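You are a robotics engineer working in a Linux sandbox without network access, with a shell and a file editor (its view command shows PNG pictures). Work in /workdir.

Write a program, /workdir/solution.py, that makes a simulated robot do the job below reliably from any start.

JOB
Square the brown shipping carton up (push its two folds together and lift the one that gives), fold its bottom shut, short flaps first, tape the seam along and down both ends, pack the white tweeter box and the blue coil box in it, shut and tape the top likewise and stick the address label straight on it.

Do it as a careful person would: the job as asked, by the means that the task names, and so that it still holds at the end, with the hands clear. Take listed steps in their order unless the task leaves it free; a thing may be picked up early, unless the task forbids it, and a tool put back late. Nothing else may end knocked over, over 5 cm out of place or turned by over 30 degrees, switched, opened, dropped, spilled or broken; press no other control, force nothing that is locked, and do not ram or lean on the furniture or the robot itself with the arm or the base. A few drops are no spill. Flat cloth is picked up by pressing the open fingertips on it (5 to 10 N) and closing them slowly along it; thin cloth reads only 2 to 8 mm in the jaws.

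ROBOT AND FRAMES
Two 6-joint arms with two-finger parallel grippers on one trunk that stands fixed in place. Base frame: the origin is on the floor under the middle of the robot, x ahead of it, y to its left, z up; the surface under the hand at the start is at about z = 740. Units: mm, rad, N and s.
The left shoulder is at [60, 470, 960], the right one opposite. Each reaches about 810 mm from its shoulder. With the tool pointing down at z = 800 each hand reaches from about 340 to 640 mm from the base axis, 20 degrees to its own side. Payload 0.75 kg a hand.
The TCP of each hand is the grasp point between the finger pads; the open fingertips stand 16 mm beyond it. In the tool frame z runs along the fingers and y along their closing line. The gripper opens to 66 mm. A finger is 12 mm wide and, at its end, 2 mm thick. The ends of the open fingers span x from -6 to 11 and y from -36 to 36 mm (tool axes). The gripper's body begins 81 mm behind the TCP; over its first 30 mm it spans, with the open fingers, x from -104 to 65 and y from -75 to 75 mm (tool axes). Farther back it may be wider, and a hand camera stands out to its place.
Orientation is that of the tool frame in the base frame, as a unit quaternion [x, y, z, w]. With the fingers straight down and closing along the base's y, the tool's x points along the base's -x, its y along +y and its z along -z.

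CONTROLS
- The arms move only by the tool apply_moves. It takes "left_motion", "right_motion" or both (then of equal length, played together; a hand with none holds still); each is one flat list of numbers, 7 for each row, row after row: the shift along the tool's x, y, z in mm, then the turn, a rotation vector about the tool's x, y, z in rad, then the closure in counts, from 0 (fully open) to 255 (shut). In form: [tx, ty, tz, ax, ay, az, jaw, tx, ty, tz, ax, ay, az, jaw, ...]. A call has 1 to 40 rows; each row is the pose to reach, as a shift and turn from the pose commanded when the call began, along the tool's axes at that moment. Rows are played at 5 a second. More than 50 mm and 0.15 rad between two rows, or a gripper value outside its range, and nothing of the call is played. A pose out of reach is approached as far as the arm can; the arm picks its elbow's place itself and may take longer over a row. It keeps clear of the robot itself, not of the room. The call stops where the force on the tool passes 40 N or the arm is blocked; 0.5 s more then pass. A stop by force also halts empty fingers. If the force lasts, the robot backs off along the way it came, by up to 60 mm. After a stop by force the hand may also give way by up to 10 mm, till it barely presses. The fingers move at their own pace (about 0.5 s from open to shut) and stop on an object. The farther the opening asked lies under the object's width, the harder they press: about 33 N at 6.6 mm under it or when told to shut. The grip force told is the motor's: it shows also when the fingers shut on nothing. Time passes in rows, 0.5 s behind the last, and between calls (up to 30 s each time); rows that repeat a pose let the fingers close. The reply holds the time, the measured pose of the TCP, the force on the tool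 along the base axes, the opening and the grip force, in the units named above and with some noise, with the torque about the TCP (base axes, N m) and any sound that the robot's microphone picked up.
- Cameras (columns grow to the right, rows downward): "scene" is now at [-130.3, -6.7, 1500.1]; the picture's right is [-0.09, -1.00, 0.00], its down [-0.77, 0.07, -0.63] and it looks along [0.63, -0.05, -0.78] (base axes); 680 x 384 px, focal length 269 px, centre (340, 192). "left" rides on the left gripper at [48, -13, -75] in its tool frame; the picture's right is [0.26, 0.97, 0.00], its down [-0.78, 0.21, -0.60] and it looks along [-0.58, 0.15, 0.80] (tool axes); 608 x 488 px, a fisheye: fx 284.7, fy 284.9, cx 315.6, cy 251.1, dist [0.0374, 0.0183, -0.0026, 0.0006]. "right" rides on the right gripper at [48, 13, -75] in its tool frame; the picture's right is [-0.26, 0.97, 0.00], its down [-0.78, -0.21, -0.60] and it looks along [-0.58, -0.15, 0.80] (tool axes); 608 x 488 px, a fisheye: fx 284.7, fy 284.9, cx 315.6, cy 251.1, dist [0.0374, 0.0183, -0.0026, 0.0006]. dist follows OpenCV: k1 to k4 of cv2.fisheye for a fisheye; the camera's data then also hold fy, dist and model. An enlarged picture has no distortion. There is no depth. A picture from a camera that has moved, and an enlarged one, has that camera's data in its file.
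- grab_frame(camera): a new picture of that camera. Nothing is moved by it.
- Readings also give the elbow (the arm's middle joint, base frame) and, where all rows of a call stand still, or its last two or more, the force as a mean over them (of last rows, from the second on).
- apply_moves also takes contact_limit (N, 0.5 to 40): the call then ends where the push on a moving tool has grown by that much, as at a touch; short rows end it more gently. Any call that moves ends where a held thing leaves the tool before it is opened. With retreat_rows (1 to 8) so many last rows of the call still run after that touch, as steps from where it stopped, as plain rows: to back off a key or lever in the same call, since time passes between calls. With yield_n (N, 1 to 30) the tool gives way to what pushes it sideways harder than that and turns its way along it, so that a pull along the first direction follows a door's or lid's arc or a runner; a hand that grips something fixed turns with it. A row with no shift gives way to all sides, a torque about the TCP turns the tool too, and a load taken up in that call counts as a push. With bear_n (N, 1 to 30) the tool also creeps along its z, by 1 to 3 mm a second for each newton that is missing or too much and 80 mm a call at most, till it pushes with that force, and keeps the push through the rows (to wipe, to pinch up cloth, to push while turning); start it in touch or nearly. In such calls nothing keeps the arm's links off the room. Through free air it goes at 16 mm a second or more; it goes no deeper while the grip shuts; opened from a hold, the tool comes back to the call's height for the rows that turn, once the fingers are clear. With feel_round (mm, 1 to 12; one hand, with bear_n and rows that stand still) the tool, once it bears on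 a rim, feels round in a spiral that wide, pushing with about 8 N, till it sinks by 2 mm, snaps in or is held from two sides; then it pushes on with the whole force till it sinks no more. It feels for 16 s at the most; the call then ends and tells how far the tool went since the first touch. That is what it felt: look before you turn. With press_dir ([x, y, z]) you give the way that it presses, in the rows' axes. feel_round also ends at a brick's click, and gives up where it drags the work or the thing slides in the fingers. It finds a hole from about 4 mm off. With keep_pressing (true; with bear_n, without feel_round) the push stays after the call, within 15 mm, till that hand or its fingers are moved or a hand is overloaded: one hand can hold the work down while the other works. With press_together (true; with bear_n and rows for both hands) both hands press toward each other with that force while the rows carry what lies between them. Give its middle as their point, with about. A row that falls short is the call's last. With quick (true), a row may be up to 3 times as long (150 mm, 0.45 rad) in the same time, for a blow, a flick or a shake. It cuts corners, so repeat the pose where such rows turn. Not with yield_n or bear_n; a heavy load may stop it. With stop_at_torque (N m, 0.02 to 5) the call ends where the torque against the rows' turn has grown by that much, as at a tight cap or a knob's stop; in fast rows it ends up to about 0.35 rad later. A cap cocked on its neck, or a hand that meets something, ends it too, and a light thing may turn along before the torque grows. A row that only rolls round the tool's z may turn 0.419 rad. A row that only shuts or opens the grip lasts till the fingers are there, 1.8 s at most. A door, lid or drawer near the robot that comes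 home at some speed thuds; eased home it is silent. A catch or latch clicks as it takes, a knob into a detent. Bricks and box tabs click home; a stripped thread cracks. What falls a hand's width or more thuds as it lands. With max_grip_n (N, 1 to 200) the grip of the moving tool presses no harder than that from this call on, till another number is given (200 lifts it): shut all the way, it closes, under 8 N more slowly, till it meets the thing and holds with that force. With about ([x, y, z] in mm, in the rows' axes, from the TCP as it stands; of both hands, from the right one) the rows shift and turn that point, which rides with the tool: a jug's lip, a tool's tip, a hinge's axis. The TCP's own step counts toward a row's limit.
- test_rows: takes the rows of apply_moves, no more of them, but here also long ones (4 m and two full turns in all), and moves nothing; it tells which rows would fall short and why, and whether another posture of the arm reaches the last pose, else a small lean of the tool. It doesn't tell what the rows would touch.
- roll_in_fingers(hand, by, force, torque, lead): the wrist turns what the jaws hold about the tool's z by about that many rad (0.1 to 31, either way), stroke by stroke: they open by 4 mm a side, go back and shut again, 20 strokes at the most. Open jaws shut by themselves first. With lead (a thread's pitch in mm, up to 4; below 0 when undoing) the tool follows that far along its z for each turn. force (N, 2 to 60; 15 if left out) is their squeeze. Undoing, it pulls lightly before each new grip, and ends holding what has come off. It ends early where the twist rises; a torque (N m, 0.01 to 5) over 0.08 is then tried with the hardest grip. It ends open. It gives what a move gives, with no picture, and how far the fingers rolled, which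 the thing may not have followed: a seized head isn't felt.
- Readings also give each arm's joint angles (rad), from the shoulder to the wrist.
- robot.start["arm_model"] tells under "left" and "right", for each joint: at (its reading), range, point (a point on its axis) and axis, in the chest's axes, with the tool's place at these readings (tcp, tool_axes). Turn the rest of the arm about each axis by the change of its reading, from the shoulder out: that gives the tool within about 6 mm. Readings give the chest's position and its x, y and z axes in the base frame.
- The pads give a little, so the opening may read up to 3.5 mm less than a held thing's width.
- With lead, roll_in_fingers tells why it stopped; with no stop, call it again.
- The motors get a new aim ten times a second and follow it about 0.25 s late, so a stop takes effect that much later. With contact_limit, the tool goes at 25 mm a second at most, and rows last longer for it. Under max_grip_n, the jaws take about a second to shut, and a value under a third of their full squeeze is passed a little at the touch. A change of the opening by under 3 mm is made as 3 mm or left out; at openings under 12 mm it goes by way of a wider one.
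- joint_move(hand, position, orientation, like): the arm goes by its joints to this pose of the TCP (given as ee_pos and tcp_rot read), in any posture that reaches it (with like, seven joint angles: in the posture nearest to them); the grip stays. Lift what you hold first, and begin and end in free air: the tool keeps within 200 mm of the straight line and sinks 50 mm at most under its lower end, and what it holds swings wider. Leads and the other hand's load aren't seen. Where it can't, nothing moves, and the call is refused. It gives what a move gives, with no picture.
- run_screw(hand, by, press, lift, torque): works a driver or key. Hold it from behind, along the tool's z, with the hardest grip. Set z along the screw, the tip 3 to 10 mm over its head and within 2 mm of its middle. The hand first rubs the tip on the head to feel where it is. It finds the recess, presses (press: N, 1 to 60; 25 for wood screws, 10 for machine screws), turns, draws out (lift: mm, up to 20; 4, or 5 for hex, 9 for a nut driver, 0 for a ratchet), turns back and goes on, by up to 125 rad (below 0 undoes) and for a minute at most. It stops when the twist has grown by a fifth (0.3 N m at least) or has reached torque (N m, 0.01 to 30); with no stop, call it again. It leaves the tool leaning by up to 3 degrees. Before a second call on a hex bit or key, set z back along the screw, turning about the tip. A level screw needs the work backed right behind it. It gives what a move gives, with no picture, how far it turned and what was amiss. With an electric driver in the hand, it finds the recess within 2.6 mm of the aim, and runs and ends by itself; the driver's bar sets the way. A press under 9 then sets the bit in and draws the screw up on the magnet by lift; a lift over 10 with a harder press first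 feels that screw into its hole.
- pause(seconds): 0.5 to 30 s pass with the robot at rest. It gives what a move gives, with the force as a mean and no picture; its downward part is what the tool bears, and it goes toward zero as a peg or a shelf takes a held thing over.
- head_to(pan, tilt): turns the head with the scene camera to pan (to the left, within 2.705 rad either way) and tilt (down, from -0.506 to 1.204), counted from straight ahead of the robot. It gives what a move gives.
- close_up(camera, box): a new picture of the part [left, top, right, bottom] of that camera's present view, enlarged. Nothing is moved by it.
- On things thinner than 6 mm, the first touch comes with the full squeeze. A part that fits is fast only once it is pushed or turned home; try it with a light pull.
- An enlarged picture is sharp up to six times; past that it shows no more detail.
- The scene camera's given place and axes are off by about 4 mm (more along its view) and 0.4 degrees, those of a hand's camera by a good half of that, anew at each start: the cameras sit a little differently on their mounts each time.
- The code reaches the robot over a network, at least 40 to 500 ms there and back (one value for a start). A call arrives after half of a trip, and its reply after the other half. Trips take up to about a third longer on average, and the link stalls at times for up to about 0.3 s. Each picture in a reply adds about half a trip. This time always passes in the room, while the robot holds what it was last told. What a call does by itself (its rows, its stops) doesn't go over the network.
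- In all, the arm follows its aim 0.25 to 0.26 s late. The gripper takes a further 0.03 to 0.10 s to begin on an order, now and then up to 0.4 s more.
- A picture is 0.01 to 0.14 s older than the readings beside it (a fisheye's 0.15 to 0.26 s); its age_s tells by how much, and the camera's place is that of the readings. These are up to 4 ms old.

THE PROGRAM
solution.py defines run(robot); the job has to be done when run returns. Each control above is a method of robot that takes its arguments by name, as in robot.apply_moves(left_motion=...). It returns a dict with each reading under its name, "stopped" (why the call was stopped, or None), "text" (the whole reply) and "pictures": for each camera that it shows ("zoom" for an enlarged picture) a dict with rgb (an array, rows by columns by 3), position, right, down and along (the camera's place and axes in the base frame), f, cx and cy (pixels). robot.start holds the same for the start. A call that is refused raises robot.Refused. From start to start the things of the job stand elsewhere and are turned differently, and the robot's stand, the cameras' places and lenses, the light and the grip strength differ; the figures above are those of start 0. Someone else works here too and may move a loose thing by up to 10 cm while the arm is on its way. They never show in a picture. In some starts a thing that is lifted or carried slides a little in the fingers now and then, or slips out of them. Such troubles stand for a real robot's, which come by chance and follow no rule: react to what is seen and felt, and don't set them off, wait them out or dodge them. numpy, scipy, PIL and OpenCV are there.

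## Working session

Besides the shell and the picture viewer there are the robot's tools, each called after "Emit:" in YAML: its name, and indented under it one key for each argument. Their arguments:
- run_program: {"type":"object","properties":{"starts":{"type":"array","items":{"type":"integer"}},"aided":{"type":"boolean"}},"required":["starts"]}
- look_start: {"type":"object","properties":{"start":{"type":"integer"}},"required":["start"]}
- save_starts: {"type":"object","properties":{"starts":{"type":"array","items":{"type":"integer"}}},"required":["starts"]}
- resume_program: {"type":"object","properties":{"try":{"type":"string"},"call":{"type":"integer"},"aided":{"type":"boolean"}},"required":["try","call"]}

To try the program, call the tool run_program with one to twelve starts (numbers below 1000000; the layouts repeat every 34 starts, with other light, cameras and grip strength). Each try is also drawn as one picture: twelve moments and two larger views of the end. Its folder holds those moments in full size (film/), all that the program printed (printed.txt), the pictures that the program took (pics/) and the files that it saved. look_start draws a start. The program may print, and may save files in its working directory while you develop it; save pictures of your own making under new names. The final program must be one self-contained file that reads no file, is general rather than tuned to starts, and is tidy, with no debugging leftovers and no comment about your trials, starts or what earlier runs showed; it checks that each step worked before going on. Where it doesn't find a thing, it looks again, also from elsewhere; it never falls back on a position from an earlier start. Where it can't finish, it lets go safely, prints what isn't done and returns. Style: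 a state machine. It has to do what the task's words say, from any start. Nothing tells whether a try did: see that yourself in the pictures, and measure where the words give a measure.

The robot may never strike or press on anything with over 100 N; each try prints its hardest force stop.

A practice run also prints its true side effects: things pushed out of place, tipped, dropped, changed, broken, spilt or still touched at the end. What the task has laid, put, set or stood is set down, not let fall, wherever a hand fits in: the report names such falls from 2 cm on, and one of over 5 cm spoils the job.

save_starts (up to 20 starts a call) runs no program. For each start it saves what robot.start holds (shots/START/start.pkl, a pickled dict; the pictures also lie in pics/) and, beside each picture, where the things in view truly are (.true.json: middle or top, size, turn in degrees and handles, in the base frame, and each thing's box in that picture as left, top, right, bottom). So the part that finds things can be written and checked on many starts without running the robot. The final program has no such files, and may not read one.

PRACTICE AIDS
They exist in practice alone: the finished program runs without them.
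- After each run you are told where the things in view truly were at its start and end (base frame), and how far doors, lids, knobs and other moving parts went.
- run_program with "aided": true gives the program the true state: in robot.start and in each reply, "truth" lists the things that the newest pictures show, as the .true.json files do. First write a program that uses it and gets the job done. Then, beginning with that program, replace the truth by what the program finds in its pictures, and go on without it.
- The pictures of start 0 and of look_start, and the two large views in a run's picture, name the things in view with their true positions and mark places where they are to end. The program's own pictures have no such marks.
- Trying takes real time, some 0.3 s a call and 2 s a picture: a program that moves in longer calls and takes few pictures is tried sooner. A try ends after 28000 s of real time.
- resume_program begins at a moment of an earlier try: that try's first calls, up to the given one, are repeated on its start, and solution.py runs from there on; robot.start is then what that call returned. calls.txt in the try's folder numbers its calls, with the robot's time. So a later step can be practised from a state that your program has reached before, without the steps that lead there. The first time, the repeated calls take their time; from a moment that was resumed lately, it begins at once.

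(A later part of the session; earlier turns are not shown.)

```bash
cd /workdir; cat src/d_rig.py src/e_scene.py
```

```text
# ---------------------------------------------------------------- the robot

SCENE = 'scene'
SHOULDER_LIFT = np.eye(6)[1]


class Stopped(Trouble):
    """The robot ended a move early."""


def corrected(picture, errors):
    """The picture with its camera's true place. Errors: six joint offsets, then the mount's shift and turn."""
    read = true = Pose(np.zeros(3), np.eye(3))
    if picture['camera'] in HANDS:
        read, true = (forward(picture['camera'], picture['joints'] + offsets) for offsets in (0, errors[:6]))
    place, axes = picture['given']
    right, down, along = (true.axes @ matrix(errors[9:]) @ read.axes.T @ axes).T
    return {**picture, 'position': true.place + true.axes @ (read.axes.T @ (place - read.place) + errors[6:9]),
            'right': right, 'down': down, 'along': along}


class Arm:
    """One arm: the pose wanted (aim), the pose sent for it, and where the hand has got to."""

    def __init__(self, hand, reply):
        self.hand, self.errors = hand, np.zeros(12)
        self.play = vec((0.12, 1.1, 0.38, 0.1, 0.2, 0.18), (0, -0.5, -0.1, 0, -0.1, 0))     # friction and sag
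        self.read(reply)
        self.restart(OPEN)

    def read(self, reply):
        self.joints = np.delete(reply[self.hand + '_joint angles'], 2)
        self.gap = reply[self.hand + '_finger_gap']
        self.reading = vec(*reply[self.hand + '_ee_pos']), vec(*reply[self.hand + '_tcp_rot'])

    def restart(self, gap):
        """After a stop the robot counts its rows from where the hand is."""
        self.aim, self.sent = self.pose._replace(gap=gap), forward(self.hand, self.joints)
        self.slack, self.trim = np.zeros(6), np.zeros((2, 6))

    def recalibrate(self, errors):
        self.aim = forward(self.hand, inverse(self.hand, self.aim) + (errors - self.errors)[:6])._replace(gap=self.aim.gap)
        self.errors = errors

    @property
    def pose(self):
        return forward(self.hand, self.joints + self.errors[:6])

    @property
    def tip(self):
        return self.pose.place + self.pose.axes @ TIP

    @property
    def lag(self):
        return self.pose.place - self.aim.place

    @property
    def holds(self):
        return self.aim.gap == 0 and self.gap > 1.5

    def command(self, pose):
        """Takes a new aim, and gives the pose to send for it: one that leads by the joints' friction and sag."""
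        q = inverse(self.hand, pose)
        travel = np.degrees(q - inverse(self.hand, self.aim))
        self.aim, self.slack = pose, np.clip(self.slack + np.clip(travel / 0.12, -1.2, 1.2), -1, 1)
        far = (norm(wrist(self.hand, pose)[:2]) - 450) / 100
        friction, sag = self.play + self.trim + np.outer((0.2, -0.3), SHOULDER_LIFT) * far
        lead = np.radians(self.slack * friction + sag)
        return forward(self.hand, q + lead - self.errors[:6])._replace(gap=pose.gap)

    def shortfall(self):
        """The friction and the sag that would explain what the hand, at rest in free air, misses its aim by."""
        miss = np.clip(np.degrees(inverse(self.hand, self.aim) - self.joints - self.errors[:6]), -1, 1)
        return vec(self.slack, np.ones(6)) * miss * (np.abs(self.slack) > 0.9), miss


class Rig:
    """The robot's controls, in the base frame and calibrated."""

    def __init__(self, robot):
        self.robot = robot
        self.arms = {hand: Arm(hand, robot.start) for hand in HANDS}
        self.head_errors, self.view = np.zeros(12), None

    def call(self, control, **arguments):
        try:
            reply = getattr(self.robot, control)(**arguments)
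        except self.robot.Refused as refusal:
            raise Trouble(f'{control} was refused: {refusal}') from None
        if 'left_joint angles' in reply:
            for arm in self.arms.values():
                arm.read(reply)
        return reply

    def take_over(self, hand):
        """A small move by the joints makes the robot count its rows from where the hand is."""
        place, rotation = self.arms[hand].reading
        place = place + Z * 10 + unit(at(SHOULDER[hand] - place, 0)) * 30
        self.call('joint_move', hand=hand, position=place.tolist(), orientation=rotation.tolist())
        self.arms[hand].restart(self.arms[hand].aim.gap)

    def wait(self, seconds):
        for part in np.diff(np.linspace(0, seconds, int(np.ceil(seconds / 30)) + 1)):
            self.call('pause', seconds=float(part))

    def move(self, plan, step=12.0, angle=0.1, rest=2, **options):
        """Takes each hand of the plan through its poses, in time with the other, and rests there for some rows."""
        aims = {hand: [self.arms[hand].aim] for hand in plan}
        for goals in zip(*plan.values()):
            n = max(steps(aims[hand][-1], goal, step, angle) for hand, goal in zip(plan, goals))
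            for path, goal in zip(aims.values(), goals):
                start = path[-1]
                goal = goal._replace(gap=start.gap) if goal.gap is None else goal
                path += [between(start, goal, k / n) for k in range(1, n + 1)]
        for hand, path in aims.items():
            limit = min(room(hand, path[0]), 0) - 3
            check(all(room(hand, pose) > limit for pose in path[1:]), f'the {hand} hand cannot follow its path')
        rows = {hand: [self.arms[hand].sent] for hand in plan}
        for poses in list(zip(*aims.values()))[1:]:
            goals = [self.arms[hand].command(pose) for hand, pose in zip(plan, poses)]
            n = max(steps(path[-1], goal, 48, 0.145) for path, goal in zip(rows.values(), goals))
            for path, goal in zip(rows.values(), goals):
                path += [between(path[-1], goal, k / n) for k in range(1, n + 1)]
        rows = {hand: path[1:] + path[-1:] * rest for hand, path in rows.items()}
        for first in range(0, len(rows[hand]), 40):
            self.send({hand: path[first:first + 40] for hand, path in rows.items()}, options)

    def send(self, rows, options):
        motions = {}
        for hand, path in rows.items():
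            place, axes, _ = self.arms[hand].sent
            motions[hand + '_motion'] = [float(x) for pose in path for x in (
                *(axes.T @ (pose.place - place)), *rotvec(axes.T @ pose.axes), round(255 * (1 - pose.gap / OPEN)))]
        reply = self.call('apply_moves', **motions, **options)
        stop = reply['stopped'] or ('out of reach' in reply['text'] and 'a row was out of reach')
        for hand, path in rows.items():
            self.arms[hand].sent = path[-1]
        if stop:
            for hand, arm in self.arms.items():
                arm.restart(rows[hand][-1].gap if hand in rows else arm.aim.gap)
            raise Stopped(stop)

    def carry(self, hand, poses, **options):
        """Takes a hand that holds something through the poses; after a stop it goes on from where it is."""
        arm, path = self.arms[hand], filled([self.arms[hand].aim, *poses])[1:]
        for _ in range(2):
            with contextlib.suppress(Stopped):
                return self.move({hand: poses}, **options)
            check(arm.holds, f'the {hand} hand has lost what it held')
            poses = path[np.argmin([norm(pose.place - arm.aim.place) for pose in path]):]
        self.move({hand: poses}, **options)

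    def shift(self, hand, by, gap=None, **options):
        self.move({hand: [shifted(self.arms[hand].aim, by, gap)]}, **options)

    def grip(self, hand, gap, force=200):
        """Opens or shuts the fingers, and gives the opening that they have come to."""
        self.shift(hand, 0, gap, rest=7, max_grip_n=force)
        return self.arms[hand].gap

    def settle(self, *hands):
        for _ in range(3):
            off = [self.arms[hand] for hand in hands if norm(self.arms[hand].lag) > 1.5]
            if not off:
                break
            for arm in off:
                change, miss = arm.shortfall()
                arm.trim += 0.4 * change
                arm.slack = np.where(np.abs(miss) > 0.12, np.sign(miss), arm.slack)
            self.move({arm.hand: [arm.aim] for arm in off})

    def advance(self, hand, way, distance, lag=4.0, step=3.0, stall=0.6, against=None):
        """Moves a hand along the way till it stalls, missing that share of each step, and has fallen behind by `lag`;
        gives how far, or None. What a hand that it presses against gives way counts too."""
        def behind():
            return ((self.arms[against].lag if against else 0) - self.arms[hand].lag) @ way

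        if way[2] < -0.9:       # near its shoulder an arm is much stiffer upward
            give = (norm((self.arms[hand].tip - SHOULDER[hand])[:2]) / 450) ** 2 / 2.5
            step, lag = min(step, 10 * give), min(lag, 17 * give)
        free = behind() + step
        for gone in np.arange(step, distance + step, step):
            before = behind()
            self.shift(hand, way * step, rest=1)
            if behind() - before < stall * step:
                free = behind()
            if behind() - free > lag:
                return gone
        return None

    def turn_head(self, pan, tilt):
        self.call('head_to', pan=pan, tilt=tilt)
        self.view = self.look(SCENE)

    def look(self, camera, points=None):
        """A calibrated picture; the scene camera zooms in on the points."""
        if points is None or camera != SCENE:
            picture = self.call('grab_frame', camera=camera)['pictures'][camera]
        else:
            pixels, size = project(self.view, points), vec(*self.view['rgb'].shape[1::-1])
            half = size / 2 * np.clip((np.ptp(pixels, axis=0) + 24) / size, 1 / 5, 1).max()
            middle = np.clip((pixels.min(0) + pixels.max(0)) / 2, half, size - half)
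            box = [int(round(x)) for x in (*(middle - half), *(middle + half))]
            picture = self.call('close_up', camera=camera, box=box)['pictures']['zoom']
        axes = np.stack([picture['right'], picture['down'], picture['along']], 1)
        picture = {**picture, 'camera': camera, 'given': (vec(*picture['position']), axes), 'maps': {}}
        if camera == SCENE:
            return corrected(picture, self.head_errors)
        return corrected({**picture, 'joints': self.arms[camera].joints}, self.arms[camera].errors)


# ---------------------------------------------------------------- the scene

CARTON, PARTS_TRAY, TAPE_GUN, FEEDER, STUCK_LABEL = 'carton', 'tray', 'tape gun', 'label feeder', 'label'
WORKPLACE = vec(440, -280, TABLE)
TABLE_TOP = Solid(WORKPLACE - Z * 50, np.eye(3), block(1000, 1400, 100), None)
ROBOT_BODY = Solid(PLATFORM - vec(300, 0, 30), np.eye(3), block(600, 1200, 60), None)
PARK = {LEFT: Pose(vec(240, 230, 1040), tool(-50), OPEN), RIGHT: Pose(vec(300, -740, 1060), tool(0), OPEN)}
OVERHEAD = {LEFT: Pose(vec(310, -40, 1020), tool(-60, 50, 180), OPEN), RIGHT: Pose(vec(380, -400, 1060), tool(20, 45, 180), OPEN)}
# Place, azimuth, tilt and roll of varied postures in which the hand cameras see the table.
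POSTURES = {LEFT: [(250, 70, 940, -80, 40, 0), (360, 40, 950, -120, 40, 0), (290, 60, 920, -40, 40, 180),
                   (340, -30, 920, 10, 20, 180), (310, -30, 920, 0, 40, 0), (270, -120, 930, -90, 50, 180),
                   (420, -140, 920, -80, 50, 180)],
            RIGHT: [(270, -600, 920, 120, 30, 0), (270, -590, 900, 40, 50, 0), (350, -580, 930, 40, 40, 180),
                    (400, -180, 950, 70, 50, 180), (340, -20, 950, -10, 0, 0), (370, -70, 920, -10, 50, 180),
                    (290, -180, 920, -20, 50, 180)]}


class Thing:
    """A model, its values as last seen or expected, and how far those beyond x, y and yaw may be off."""

    def __init__(self, model, values, spread=()):
        self.model, self.values, self.spread = model, vec(*values), vec(12, 12, 6, *spread)

    @property
    def solids(self):
        return self.model(self.values)

    @property
    def corners(self):
        return np.vstack([corners(solid) for solid in self.solids])

    @property
    def place(self):
        return at(self.values, TABLE)

    @property
    def yaw(self):
        return self.values[2]


def taped(picture, line, across):
    """Whether tape covers both sides of a line on the carton: it is of a warmer colour than the card beside it."""
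    def warmth(aside):
        return sample(picture, 'warm', project(picture, np.array(line) + across * aside))

    return all((warmth(side * 10) - np.minimum(warmth(-50), warmth(50)) > 0.22).mean() > 0.8 for side in (-1, 1))


def gripper(pose):
    """The gripper as solids."""
    parts = [((-6, 0, -130), block(68, 152, 116)), ((-78, 0, -112), block(76, 44, 46))]
    for side, pad in ((-1, -pose.gap / 2), (1, pose.gap / 2)):
        parts += [((0, pad + side * 8, -14), block(24, 16, 56)), ((0, pad + side * 17, -56), block(56, 26, 32))]
    return [Solid(pose.place + pose.axes @ vec(*offset), pose.axes, shape, None) for offset, shape in parts]


def raised(hand, pose, z, inward):
    """The pose lifted till its lowest point is at z, and drawn in: by so much, or as far as the arm's reach asks."""
    lift = max(z - hull(pose)[:, 2].min(), 0)
    w = wrist(hand, pose) + Z * lift
    if lift:
        inward = max(inward, norm(w[:2]) - np.sqrt(582 ** 2 - w[2] ** 2))
    return shifted(pose, Z * lift - unit(at(w, 0)) * inward)


def route(hand, start, goal, obstacles):
    """Poses from start to goal: up as far as needed, across by the joints, and down."""
    best = (-np.inf, None)
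    ends = [(pose.place, clearance(hull(pose), obstacles)) for pose in (start, goal)]
    for (out, back), z in itertools.product(((0, 0), (70, 0), (0, 70)), (0, 830, 870, 910, 950, 990, 1030, 1070)):
        a, b = raised(hand, start, z, out), raised(hand, goal._replace(gap=start.gap), z, back)
        qa, qb = inverse(hand, a), inverse(hand, b)
        n = int(np.abs((qb - qa) * vec(2.5, 2.5, 2, 1, 1, 1)).max() / 0.11) + 1
        path = [between(start, a, k / 4) for k in range(1, 4) if norm(a.place - start.place) > 1]
        path += [forward(hand, qa + (qb - qa) * k / n)._replace(gap=start.gap) for k in range(n + 1)]
        path += [between(b, goal, k / 4) for k in range(1, 5)]
        spare = min(min(clearance(hull(pose), obstacles) - min(28, *(c + 0.2 * norm(pose.place - p) for p, c in ends)),
                        room(hand, pose) * 5) for pose in path)
        best = max(best, (spare, path), key=lambda rated: rated[0])
        if spare > -3:
            break
    check(best[0] > -14, f'there is no free way for the {hand} hand')
    return best[1]


class Scene:
    """The things on the table, the looks that find them, and the hands' ways between them."""

    def __init__(self, rig):
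        self.rig, self.things = rig, {}
        self.front, self.left, self.back = 220.0, 180.0, 590.0
        self.free_hands = HANDS

    def solids(self, *but):
        return [solid for name, thing in self.things.items() if name not in but for solid in thing.solids]

    def obstacles(self, *but):
        """The things, and what stands behind the work."""
        return self.solids(*but) + [Solid(vec(self.back + 100, -340, 880), np.eye(3), block(200, 460, 280), None)]

    def travel(self, hand, goal, **options):
        """Takes a hand through free air to the goal; after a stop it goes on slowly."""
        arm, other = self.rig.arms[hand], self.rig.arms[HANDS[hand == LEFT]]
        for step in (40, 15, 15):
            arm.trim[:] = 0
            path = route(hand, arm.aim, goal, [TABLE_TOP, *self.obstacles(), *gripper(other.aim)])
            with contextlib.suppress(Stopped):
                self.rig.move({hand: path}, step, 0.13, **options)
                if norm(arm.lag) < 15:
                    arm.play += arm.shortfall()[0] * [[0.08], [0.2]]
                    return
                self.rig.take_over(hand)
        raise Trouble(f'the {hand} hand is held up on its way')

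    def park(self, *hands):
        for hand in hands:
            arm = self.rig.arms[hand]
            if norm(arm.aim.place - PARK[hand].place) > 1:
                self.travel(hand, PARK[hand]._replace(gap=arm.aim.gap))

    def in_front(self, thing):
        """What may hide the thing."""
        return ([ROBOT_BODY] + [solid for other in self.things.values() if other is not thing for solid in other.solids]
                + [solid for arm in self.rig.arms.values() for solid in gripper(arm.pose._replace(gap=arm.gap))])

    def match(self, thing, pictures, reach, turns):
        """The thing's best fit: at its last place, or where its colours show near there."""
        others, guesses = self.in_front(thing), [thing.values]
        if reach:
            guesses.append(search(pictures[0], thing.model, thing.values, reach, turns, others))
        fits = [fit(lambda values: (thing.model(values), pictures), guess, thing.spread, others) for guess in guesses]
        return max(fits, key=lambda found: found.count * found.share)

    def glance(self, name, *cameras, reach=110):
        """Looks at a thing with the hands where they are; tells whether it was seen."""
        thing = self.things[name]
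        found = self.match(thing, [self.rig.look(camera, thing.corners) for camera in cameras], reach, range(-30, 31, 6))
        seen = found.share > 0.55 and found.count >= 20
        if seen:
            thing.values = np.r_[found.values[:4], np.minimum(found.values[4:], 90)]      # no flap goes past level
        return seen

    def locate(self, name):
        """Finds a thing with empty hands: where it was, else with the hands out of the way, else anywhere."""
        if not self.glance(name, SCENE):
            self.park(*self.free_hands)
            self.seek(name, self.things[name], 88)
        return self.things[name]

    def tell(self, name, things):
        """Which of these is the way that a thing stands, near its last place; gives its number."""
        picture, self.things[name] = self.rig.look(SCENE), things[0]
        for thing in things:
            thing.values = search(picture, thing.model, thing.values, 200, range(-48, 49, 8), self.in_front(things[0]))
        picture, ratings = self.rig.look(SCENE, np.vstack([thing.corners for thing in things])), []
        for thing in things:
            self.things[name] = thing
            found = self.match(thing, [picture], 30, range(-8, 9, 4))
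            thing.values = found.values
            ratings.append(found.share ** 3 * found.count if found.share > 0.55 else 0)
        self.things[name] = things[np.argmax(ratings)]
        check(max(ratings), f'the {name} cannot be found')
        return np.argmax(ratings)

    def measure(self, hand, held, solids_at):
        """Where a held thing is from the pose that the hand aims at, as the scene camera and the right one see it."""
        aim, errors = self.rig.arms[hand].aim, self.rig.arms[RIGHT].errors

        def moved(values):
            return Pose(values[:3] + matrix(values[3:6]) @ held.place, matrix(values[3:6]) @ held.axes)

        def solids(values):
            return solids_at(aim.place + aim.axes @ moved(values).place, aim.axes @ moved(values).axes)

        def model(values):
            return solids(values), [far, corrected(near, errors + np.pad(values[6:], (0, 7)))]

        far, near = self.rig.look(SCENE, skeleton(solids(np.zeros(6)))), self.rig.look(RIGHT)
        fits = (fit(model, np.eye(11)[4] * pivot, [8] * 3 + [0.12] * 3 + [0.006] * 5, self.in_front(None), (40, 25, 14, 8, 5, 4))
                for pivot in (0, 0.2, -0.2, 0.4))
        found = best(fits, lambda found: found.share, 0.5)[1]
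        check(found.share > 0.35 and found.count >= 20, f'the {hand} hand has lost what it held')
        return moved(found.values)

    def reach_for(self, name, planner):
        """Takes the hands to the start of the plan for a thing, and follows the thing if it is moved meanwhile."""
        thing = self.locate(name)
        for _ in range(4):
            plan, before = planner(thing.values), thing.values
            for hand, poses in plan.items():
                self.travel(hand, poses[0], rest=4)
            if not self.glance(name, SCENE, *plan):
                self.park(*self.free_hands)
                self.locate(name)
            elif apart(thing.values, before) < 12:
                return offset(plan, dict.fromkeys(plan, at(thing.values - before, 0)))
        raise Trouble(f'the {name} does not stay in its place')

    def seek(self, name, thing, turns=180):
        """Looks for a thing all over the table: with the scene camera, then from above with the hand cameras."""
        self.things[name], last = thing, thing.values
        for camera in (SCENE, *self.free_hands):
            if camera != SCENE:
                self.travel(camera, OVERHEAD[camera])
            picture = self.rig.look(camera)
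            if camera != SCENE:
                self.park(camera)
            for middle, reach in ((last, 160), (WORKPLACE, 480)):
                thing.values = search(picture, thing.model, [*middle[:2], *last[2:]], reach, range(-turns, turns, 8),
                                      self.in_front(thing))
                if self.glance(name, SCENE, reach=25):
                    return
                thing.values = last
        raise Trouble(f'the {name} cannot be found')

    def survey(self):
        """Finds the job's things and the table's edges."""
        self.seek('blue', Thing(functools.partial(box, 'blue'), (WORKPLACE[0] - 80, 0, 0)))
        self.seek('white', Thing(functools.partial(box, 'white'), self.things['blue'].values))
        self.seek(PARTS_TRAY, Thing(tray, (self.things['blue'].values + self.things['white'].values) / 2))
        self.seek(CARTON, Thing(flat_carton, (*WORKPLACE[:2], 0)))
        self.face_carton()
        self.seek(TAPE_GUN, Thing(lying_gun, self.things[CARTON].place * vec(1, 1, 0) - Y * 320))
        self.seek(FEEDER, Thing(feeder, self.things[PARTS_TRAY].place * vec(1, 1, 0) + X * 150), 80)
        self.find_edges()

    def face_carton(self):
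        """The flat carton's outline is the same either way round; the slots between its flaps tell the way."""
        carton = self.things[CARTON]
        picture = self.rig.look(SCENE, carton.corners)
        grid = np.stack(np.meshgrid(np.arange(-60.0, 61), np.r_[-115:-65:4, 65:115:4], [12.0], indexing='ij'), -1)
        pixels = project(picture, carton.place + grid.reshape(-1, 3) @ turn(Z, carton.yaw).T)
        light = sample(picture, 'light', pixels).reshape(grid.shape[:2]).mean(1)
        if light[85:106].min() - light[70:].mean() < light[15:36].min() - light[:51].mean():
            carton.values[2] += 180
        carton.values[2] = wrap(carton.yaw + 90) - 90

    def find_edges(self):
        """How far the table's top shows toward the robot and to the left, and how far the things reach back."""
        half, cell = 130, 5
        plain = from_above(self.rig.look(SCENE), 'white', WORKPLACE, half, cell) > 0.5
        x, y = (WORKPLACE[:2] + np.arange(-half, half + 1)[:, None] * cell).T
        self.front = x[(x < 400) & (plain[:, (-760 < y) & (y < 60)].mean(1) < 0.15)].max(initial=200) + cell
        self.left = y[(y > 40) & (plain[(self.front < x) & (x < 620)].mean(0) < 0.15)].min(initial=200) - cell
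        self.back = max(self.back, self.things[CARTON].corners[:, 0].max())

    def calibrate(self):
        """Fits the things' places, the joints' offsets and the cameras' mounts to pictures from many postures."""
        things, pictures = list(self.things.values()), []
        for hand in HANDS:
            for posture in POSTURES[hand]:
                self.travel(hand, Pose(vec(*posture[:3]), tool(*posture[3:]), OPEN), rest=6)
                pictures.append(self.rig.look(hand))
            self.park(hand)
        pictures += [self.rig.look(SCENE, self.things[name].corners) for name in (CARTON, PARTS_TRAY, TAPE_GUN, FEEDER)]

        postures = sum(picture['camera'] in HANDS for picture in pictures)
        parts = np.cumsum([36, 3 * len(things)])

        def model(values):
            errors, places, play = np.split(values, parts)
            errors = dict(zip((*HANDS, SCENE), errors.reshape(3, 12)))
            play = np.pad(play.reshape(-1, 5), ((0, len(pictures) - postures), (0, 7)))
            return ([solid for thing, own in zip(things, places.reshape(-1, 3)) for solid in thing.model(own)],
                    [corrected(picture, errors[picture['camera']] + own) for picture, own in zip(pictures, play)])

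        arm = np.r_[np.radians([0.7, 0.7, 0.7, 2, 1.5, 2.5]), [2.5] * 3, [0.0045] * 3]
        head = np.r_[[1e-6] * 6, [4] * 3, [0.005] * 3]
        found = fit(model, np.r_[np.zeros(36), np.ravel([thing.values for thing in things]), np.zeros(5 * postures)],
                    np.r_[arm, arm, head, [12, 12, 3] * len(things), [0.002] * 5 * postures], (), (30, 20, 12, 8, 5, 4))
        check(found.share > 0.6, 'the pictures do not agree')
        for hand, errors in zip(HANDS, found.values[:24].reshape(2, 12)):
            self.rig.arms[hand].recalibrate(errors)
        self.rig.head_errors = found.values[24:36]
        for thing, values in zip(things, found.values[36:parts[1]].reshape(-1, 3)):
            thing.values = values
```

```bash
cd /workdir; cat src/f_plans.py src/c_things.py
```

```text
# ---------------------------------------------------------------- plans
# A plan gives each hand its poses, the first of them in free air. A carton's u points to the right.

def part(plan, first, last=None):
    return {hand: poses[first:last] for hand, poses in plan.items()}


def offset(plan, shifts):
    return {hand: [shifted(pose, shifts.get(hand, 0)) for pose in poses] for hand, poses in plan.items()}


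def drawn_back(pose):
    return shifted(pose, Z * 20 - pose.axes[:, 2] * 40)


def rim_plan(start, goal, tilt, roll):
    """The left hand takes the tray by its left rim and slides it to the goal."""
    side = 90 * round((90 - start[2]) / 90)

    def grip(values, up, gap):
        out = heading(values[2] + side) * (TRAY[side % 180 // 90] / 2 - 4)
        return put(at(values, TABLE + up) + out, tool(values[2] + side + 180, tilt, roll), gap)

    return {LEFT: [grip(start, 90, 17), grip(start, 25, 17), grip(start, 12, 17), grip(goal, 12, 0), grip(goal, 90, 17)]}


def drag_plan(hand, start, goal, point, toward, tilt, roll):
    """Shut fingertips press on a point of the flat carton and slide it; they go on a little for what they trail."""
    path = [Frame(start + (goal - start) * share)(*point) for share in np.linspace(0, 1, 7)]
    path.append(path[-1] + (path[-1] - path[-2]) * 9 / max(norm(path[-1] - path[-2]), 2))
    stations = [(path[0], 90), (path[0], 22), *((place, 12) for place in path), (path[-1], 90)]
    return {hand: [put(place + Z * up, tool(toward, tilt, roll), 0) for place, up in stations]}


def opened(flat, shear):
    """The values of the lying tube that the flat carton opens into."""
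    return vec(*Frame(flat)(-75)[:2], flat[2], shear)


def fold_pad(frame, along, up):
    """The open right hand, with the edge of its outer pad at this point of the lying carton's midline."""
    return put(frame(along, 0, up), turn(frame.v, 14) @ tool(frame.yaw + 90), OPEN, vec(0, -33, 16))


def on_arc(frame, shear, push, up=0.0):
    """The pad at the rising fold, pushing toward the other one."""
    return fold_pad(frame, LENGTH / 2 + 2 + WIDTH * cos(shear) - push, 3 + WIDTH * sin(shear) + up)


def square_plan(lying, swing, tilt):
    """The left fingertips come down behind the left fold, and the right pad beside the right one, to raise it."""
    frame, shear = Frame(lying), lying[3]
    axes, slide = flush(frame.yaw + swing, tilt, frame.u), np.clip(frame.yaw + 63, -20, 20) / 2
    return {LEFT: [put(frame(-LENGTH / 2 - back, slide, up), axes, 0) for back, up in ((25, 90), (9, 9), (7, 0), (7, 0))],
            RIGHT: [on_arc(frame, shear, -8, 87), on_arc(frame, shear, -8, 6), on_arc(frame, 60, 5), on_arc(frame, 132, 3)]}


def raise_plan(lying, goal, on_flaps, swing, tilt):
    """The right hand takes the lying tube by its upper long flap, turns that end up, and stands it at the goal."""
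    start, end = Frame(lying), Frame(goal)

    def pinch(across, up, gap):
        return put(start(WIDTH * cos(lying[3]) / 2, across, WIDTH + 3 + up), tool(start.yaw + 90, tilt, -90) @ turn(Y, swing), gap)

    def hang(up, lean):
        return put(end(0, WIDTH / 2, wall_middle(on_flaps) - TABLE + 88 + up), tool(end.yaw + 90, lean, -90) @ turn(Y, swing), 0)

    held = pinch(-92, 22, 0)
    lifted = shifted(held, Z * (hang(75, 0).place[2] - held.place[2]) * 0.75)
    return {RIGHT: [pinch(-135, 70, OPEN), pinch(-143, 0, OPEN), pinch(-88, 0, OPEN), held,
                    between(lifted, hang(75, -8), 0.3), hang(75, -8), hang(40, -5), hang(0, -5), hang(90, 0)]}


def short_flap_plan(carton, on_flaps, tilt):
    """Each hand's inner finger folds a short flap in; then the fingers close over flap and wall to crease it."""
    frame, hinge = Frame(carton), wall_middle(on_flaps) - TABLE + SHORT_HINGE
    stations = [(-25, 120, OPEN), (-16, 56, OPEN)]
    stations += [(54 * sin(a) - 2 * cos(a), 54 * cos(a) + 2 * sin(a), OPEN) for a in (*range(0, 121, 15), 130)]
    stations += [(26, -36, 30), (16, -36, 20), (42, -30, OPEN), (50, 10, OPEN), (45, 110, OPEN)]
    plan = {}
    for hand, side, lean in ((LEFT, -1, tilt), (RIGHT, 1, 12)):
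        axes = turn(frame.u, 12) @ tool(frame.yaw + 90 + 90 * side, lean, 90 * side)
        inner = -np.sign(axes[:, 1] @ frame.u) * side
        plan[hand] = [put(frame(side * (LENGTH / 2 - inward), 15, hinge + up), axes, gap, TIP + Y * inner * gap / 2)
                      for inward, up, gap in stations]
    return plan


def hold_pose(carton, on_flaps, up, along=-78.0, across=0.0, gap=60):
    """The left hand over the long flaps."""
    frame = Frame(carton)
    return put(frame(along, across, wall_middle(on_flaps) - TABLE + LONG_HINGE + up), tool(frame.yaw, 40, 180), gap)


def long_flap_plan(carton, on_flaps):
    """The left hand folds the near long flap and the right hand the far one, opposite each other."""
    frame, hinge = Frame(carton), wall_middle(on_flaps) - TABLE + LONG_HINGE
    stations = [(106, 115), (106, 58), (84, 58), (62, 56), (42, 50), (28, 34), (22, 15), (24, 0)]
    return {LEFT: [hold_pose(carton, on_flaps, up, -48, -across, 0) for across, up in stations],
            RIGHT: [put(frame(-62, across, hinge + up), tool(frame.yaw + 180, 30, 180), 0) for across, up in stations]}


def carry_plan(start, goal, up, lean, swing, roll):
    """Both hands' shut tips squeeze the standing carton and slide it from start to goal. The tools lean off their
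    walls, and swing by so much at most toward an easy azimuth."""
    side = 90 * round((-72 - (start[2] + goal[2]) / 2) / 90)
    stations = [(start, 195, 24), (start, up, 14)]
    stations += [(start + (goal - start) * gone, up, 0) for gone in np.linspace(0, 1, 7)]
    stations += [(goal, up, 16), (goal, 195, 24)]
    plan = {LEFT: [], RIGHT: []}
    for values, height, gap in stations:
        for hand, inward, easy in ((LEFT, values[2] + side, -75), (RIGHT, values[2] + side + 180, 120)):
            point = at(values, TABLE + height) - heading(inward) * ((WIDTH if side % 180 else LENGTH) / 2 + CARD + gap)
            swung = np.clip(wrap(easy - inward), -swing, swing)
            axes = flush(inward + swung, np.degrees(np.arcsin(sin(lean) / cos(swung))), heading(inward))
            plan[hand].append(put(point, axes @ turn(Z, roll), 0))
    return plan


def tip_plan(carton, lying, lean, first, roll):
    """Both hands squeeze the short walls near the robot, and lay the carton over on its far wall. The tools turn
    along about its length, from the angle `first`."""
    start, end = Frame(carton), Frame(lying)
    top = wall_middle(True) - TABLE

    def pair(angle, gap, up):
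        share = angle / 90
        foot = start(0, WIDTH / 2 + 1) * (1 - share) + end(0, -top) * share
        frame = Frame([*foot[:2], start.yaw + (end.yaw - start.yaw) * share])
        across, height = -137 * cos(angle) + (top + 6) * sin(angle), 137 * sin(angle) + (top + 6) * cos(angle)
        return {hand: put(frame(side * (LENGTH / 2 + CARD + gap), across, height + up),
                          turn(frame.u, first - min(angle, 60)) @ tool(frame.yaw + 90 + 90 * side, lean, roll), 0)
                for hand, side in ((LEFT, -1), (RIGHT, 1))}

    poses = [pair(0, 24, 70), pair(0, 14, 0), pair(0, 0, 0), *(pair(a, 0, 9) for a in (5, 15, 30, 45, 60, 75)),
             pair(90, 0, -3), pair(90, 16, -3), pair(90, 24, 60)]
    return {hand: [both[hand] for both in poses] for hand in HANDS}


def gun_plan(values):
    """The right hand takes the gun by its handle and raises it, drawing its roller along the table, till it hangs in line."""
    frame, draw = Frame(values), np.clip(norm((values - SHOULDER[RIGHT])[:2]) - 280, 30, 170)
    arc = [Pose(frame(245 - 245 * cos(rise) + 26 * sin(rise) - draw * min(rise / 40, 1), 0, 245 * sin(rise) + 26 * cos(rise)),
                tool(frame.yaw, tilt), 0) for rise, tilt in ((0, 0), (15, 0), (30, 5), (40, 20), (48, 41), (62, 28), (76, 13))]
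    return {RIGHT: [shifted(arc[0], Z * 90, OPEN), shifted(arc[0], 0, OPEN), *arc[1:], shifted(arc[-1], Z * 40),
                    Pose(vec(430, -560, 1130), tool(frame.yaw, 10), 0)]}


def roller_plan(carton, on_flaps, held, stations):
    """The right hand with the gun; each station: the roller's place along the seam and over the top, the gun's lean."""
    frame, poses = Frame(carton), []
    for along, up, lean in stations:
        x = -Z * cos(lean) - frame.u * sin(lean)
        axes = np.stack([x, np.cross(frame.v, x), frame.v], 1) @ held.axes.T
        poses.append(put(frame(along, 0, wall_middle(on_flaps) - TABLE + LONG_HINGE + 1.5 + up), axes, 0, held.place))
    return {RIGHT: poses}


def pack_plan(name, values, carton, floor, tilt, side):
    """The right hand takes a box across its width, and sets it down in the middle of the carton."""
    frame, grip = Frame(carton), BOXES[name][2] - 20
    take, leave = tool(values[2] + side, tilt), tool(frame.yaw + 90, tilt)
    over = wall_middle(False) + LONG_HINGE + FLAP + grip + 32
    away = at(values, TABLE) - frame.middle
    beside = frame.middle + unit(away) * min(norm(away), 220)
    return {RIGHT: [*(put(at(values, TRAY_FLOOR + grip + up), take, gap) for up, gap in ((75, OPEN), (0, OPEN), (60, 0))),
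                    put(at(beside, over), take, 0),
                    *(put(at(frame(0, 20), z), leave, 0) for z in (over, floor + grip + 20, floor + grip - 3))]}


def peel_plan(values, swing, roll, tilt):
    """The left hand pinches the label's free end and lifts it off the feeder."""
    frame = Frame(values)
    stations = [(-20, 90, 30), (-24, 12, 30), (0, 0, 30), (0, 0, 0), (-5, 20, 0), (-10, 60, 0), (-30, 140, 0)]
    return {LEFT: [put(frame(along - 43, 0, FEEDER_TOP - TABLE + up), tool(frame.yaw + swing, tilt, roll), gap)
                   for along, up, gap in stations]}


def pinched(swing, roll):
    """The label's middle and axes in the tool's axes, as that pinch takes it."""
    axes = turn(Y, -swing * roll / 90) @ np.stack([Z, X, Y], 1)
    return Pose(TIP + axes[:, 0] * 43, axes)


def label_spot(carton):
    return vec(*Frame(carton)(0, -22)[:2], carton[2])


def lay_plan(spot, held, roll, tilt):
    """The left hand lays the label down straight, from its far end on, lets go and draws back."""
    frame, top = Frame(spot), wall_middle(False) - TABLE + LONG_HINGE + 2
    axes = tool(frame.yaw, tilt, roll) @ turn(Y, np.degrees(np.arctan(held.axes[2, 1] / held.axes[0, 1])))
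    stations = [(-15, 100, 0), (-15, 75, 0), (-27, 50, 0), (-37, 30, 0), (-41, 15, 0), (-43, 7, 0),
                (-43, 9, 10), (-52, 10, 10), (-65, 12, 10), (-80, 25, 10), (-90, 70, 10)]
    pinched = TIP + X * (held.place - held.axes[:, 0] * 43)[0]
    return {LEFT: [put(frame(along, 0, top + up), axes, gap, pinched) for along, up, gap in stations]}


def view_pose(carton, on_flaps):
    """The right hand's camera looks along the carton's top, and at its right end."""
    frame = Frame(carton)
    return put(frame(215, 0, wall_middle(on_flaps) - TABLE + LONG_HINGE + 75), tool(frame.yaw + 180, 5), OPEN)


def dab_pose(spot, along, up):
    """The half open right fingertips over the label."""
    frame = Frame(spot)
    return put(frame(along, 0, wall_middle(False) - TABLE + LONG_HINGE + 2 + up), tool(frame.yaw + 180, 25, 180), 46)


# ---------------------------------------------------------------- the things of the job
# Each model turns [x, y, yaw, ...] into solids.

LENGTH, WIDTH, WALL, FLAP, CARD = 220.0, 150.0, 101.0, 74.0, 3.5
LONG_HINGE, SHORT_HINGE = 52.0, 48.0            # from the middle of the walls
SPRUNG = 53.0                                   # the angle that a folded long flap springs back to
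FLAT_LENGTH, FLAT_WIDTH = 370.0, 252.5
BOXES = {'white': (56.0, 75.0, 48.0), 'blue': (50.0, 85.0, 40.0)}
TRAY, TRAY_FLOOR = (190.0, 140.0, 13.0), TABLE + 5
LABEL, FEEDER_TOP = (115.0, 76.5), TABLE + 75
HANDLE = vec(-234.5, 33.5, 0)                   # in the gun's axes: from the roller, x along the handle
GUN_MIDDLE = TABLE + 29


def placed(values, z, parts):
    axes = turn(Z, values[2])
    return [Solid(at(values, z) + axes @ vec(*offset), axes, shape, colour) for offset, shape, colour in parts]


def flat_carton(values):
    """About its middle; the yaw points from the short top panel to the long one."""
    return placed(values, TABLE, [((-75, 0, 1.75), block(218, FLAT_WIDTH, CARD), 'card'),
                                  ((75, 0, 10.5), block(219, FLAT_WIDTH, CARD), 'card'),
                                  ((0.5, 0, 5.5), block(FLAT_LENGTH - 1, 245, 5), 'card')])


def tube(middle, axes, shear, upper, lower):
    """The opened carton: x runs along the long walls, z along the tube. The flaps at its two ends are folded
    inward by the angles in `upper` and `lower`, in the order -x, +x, -y, +y."""
    across = heading(shear)
    solids = []
    for k, (offset, along, length, hinge) in enumerate([
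            (-X * LENGTH / 2, -across, WIDTH, SHORT_HINGE), (X * LENGTH / 2, across, WIDTH, SHORT_HINGE),
            (-across * WIDTH / 2, X, LENGTH, LONG_HINGE), (across * WIDTH / 2, -X, LENGTH, LONG_HINGE)]):
        out = np.cross(along, Z)
        wall = np.stack([along, -out, Z], 1)
        solids.append(Solid(middle + axes @ (offset + out * CARD / 2), axes @ wall, block(length + 3, CARD, WALL), 'card'))
        for end, angle in ((1, upper[k]), (-1, lower[k])):
            flap = wall @ turn(X, -end * angle)
            place = offset + Z * end * hinge + flap @ vec(0, -CARD / 2, end * FLAP / 2)
            solids.append(Solid(middle + axes @ place, axes @ flap, block(length - 4, CARD, FLAP), 'card'))
    return solids


def lying_carton(values, shut=False):
    """About the long wall that it lies on: [x, y, yaw, shear]. Its far end may be shut."""
    middle = Frame(values)(WIDTH / 2 * cos(values[3]), 0, CARD + WIDTH / 2 * sin(values[3]))
    return tube(middle, turn(Z, values[2]) @ turn(X, 90), values[3], [0] * 4, [90 * shut] * 4)


def wall_middle(on_flaps):
    return TABLE + LONG_HINGE + (FLAP if on_flaps else 0.3)


def standing_carton(values, on_flaps):
    """On its top flaps or on its shut bottom: [x, y, yaw, shear, four upper flap angles]."""
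    return tube(at(values, wall_middle(on_flaps)), turn(Z, values[2]), values[3], values[4:8], [90 * (not on_flaps)] * 4)


def shut_carton(values):
    return standing_carton([*values, 90, 90, 90, 90], False)


def tray(values):
    rim = tuple((x * (TRAY[0] / 2 - 13) + 13 * cos(a + b), y * (TRAY[1] / 2 - 13) + 13 * sin(a + b))
                for a, x, y in ((0, 1, 1), (90, -1, 1), (180, -1, -1), (270, 1, -1)) for b in (0, 45, 90))
    return placed(values, TABLE, [((0, 0, 8), prism(rim, 5), 'orange')])


def box(name, values, floor=TRAY_FLOOR):
    width, length, height = BOXES[name]
    top = (0, block(width, length, 1)) if name == 'white' else (12.3, block(43, 45, 1))
    return placed(values, floor, [((0, 0, height / 2 - 0.5), block(width, length, height - 1), name),
                                  ((0, top[0], height - 0.5), top[1], 'bright')])


def feeder(values):
    """About the label's middle; the yaw points from the label's free end into the feeder."""
    return placed(values, TABLE, [((30, 0, 36), block(108, 118, 72), 'dark'), ((0, 0, 75), block(*LABEL, 0.5), 'bright')])


def label(middle, axes):
    return [Solid(middle, axes, block(*LABEL, 0.5), 'white')]


def stuck_label(values):
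    return label(at(values, wall_middle(False) + LONG_HINGE + CARD), turn(Z, values[2]))


def gun(roller, axes):
    """The tape gun about its roller; z points to the side that is up as it lies."""
    plate = prism(((8, -5), (6, 12), (-95, 62), (-172, 62), (-172, 0), (-80, -14)), 3)
    parts = [((-105.5, 59, 1.5), drum(53.7, 47), 'orange'), (HANDLE + X * 3, block(124, 21, 31), 'red'),
             ((0, 0, -27.5), plate, None), ((0, 0, 0), drum(12, 52), None)]
    return [Solid(roller + axes @ vec(*offset), axes, shape, colour) for offset, shape, colour in parts]


def lying_gun(values):
    """About the middle of its handle."""
    axes = turn(Z, values[2])
    return gun(at(values, GUN_MIDDLE) - axes @ HANDLE, axes)
```

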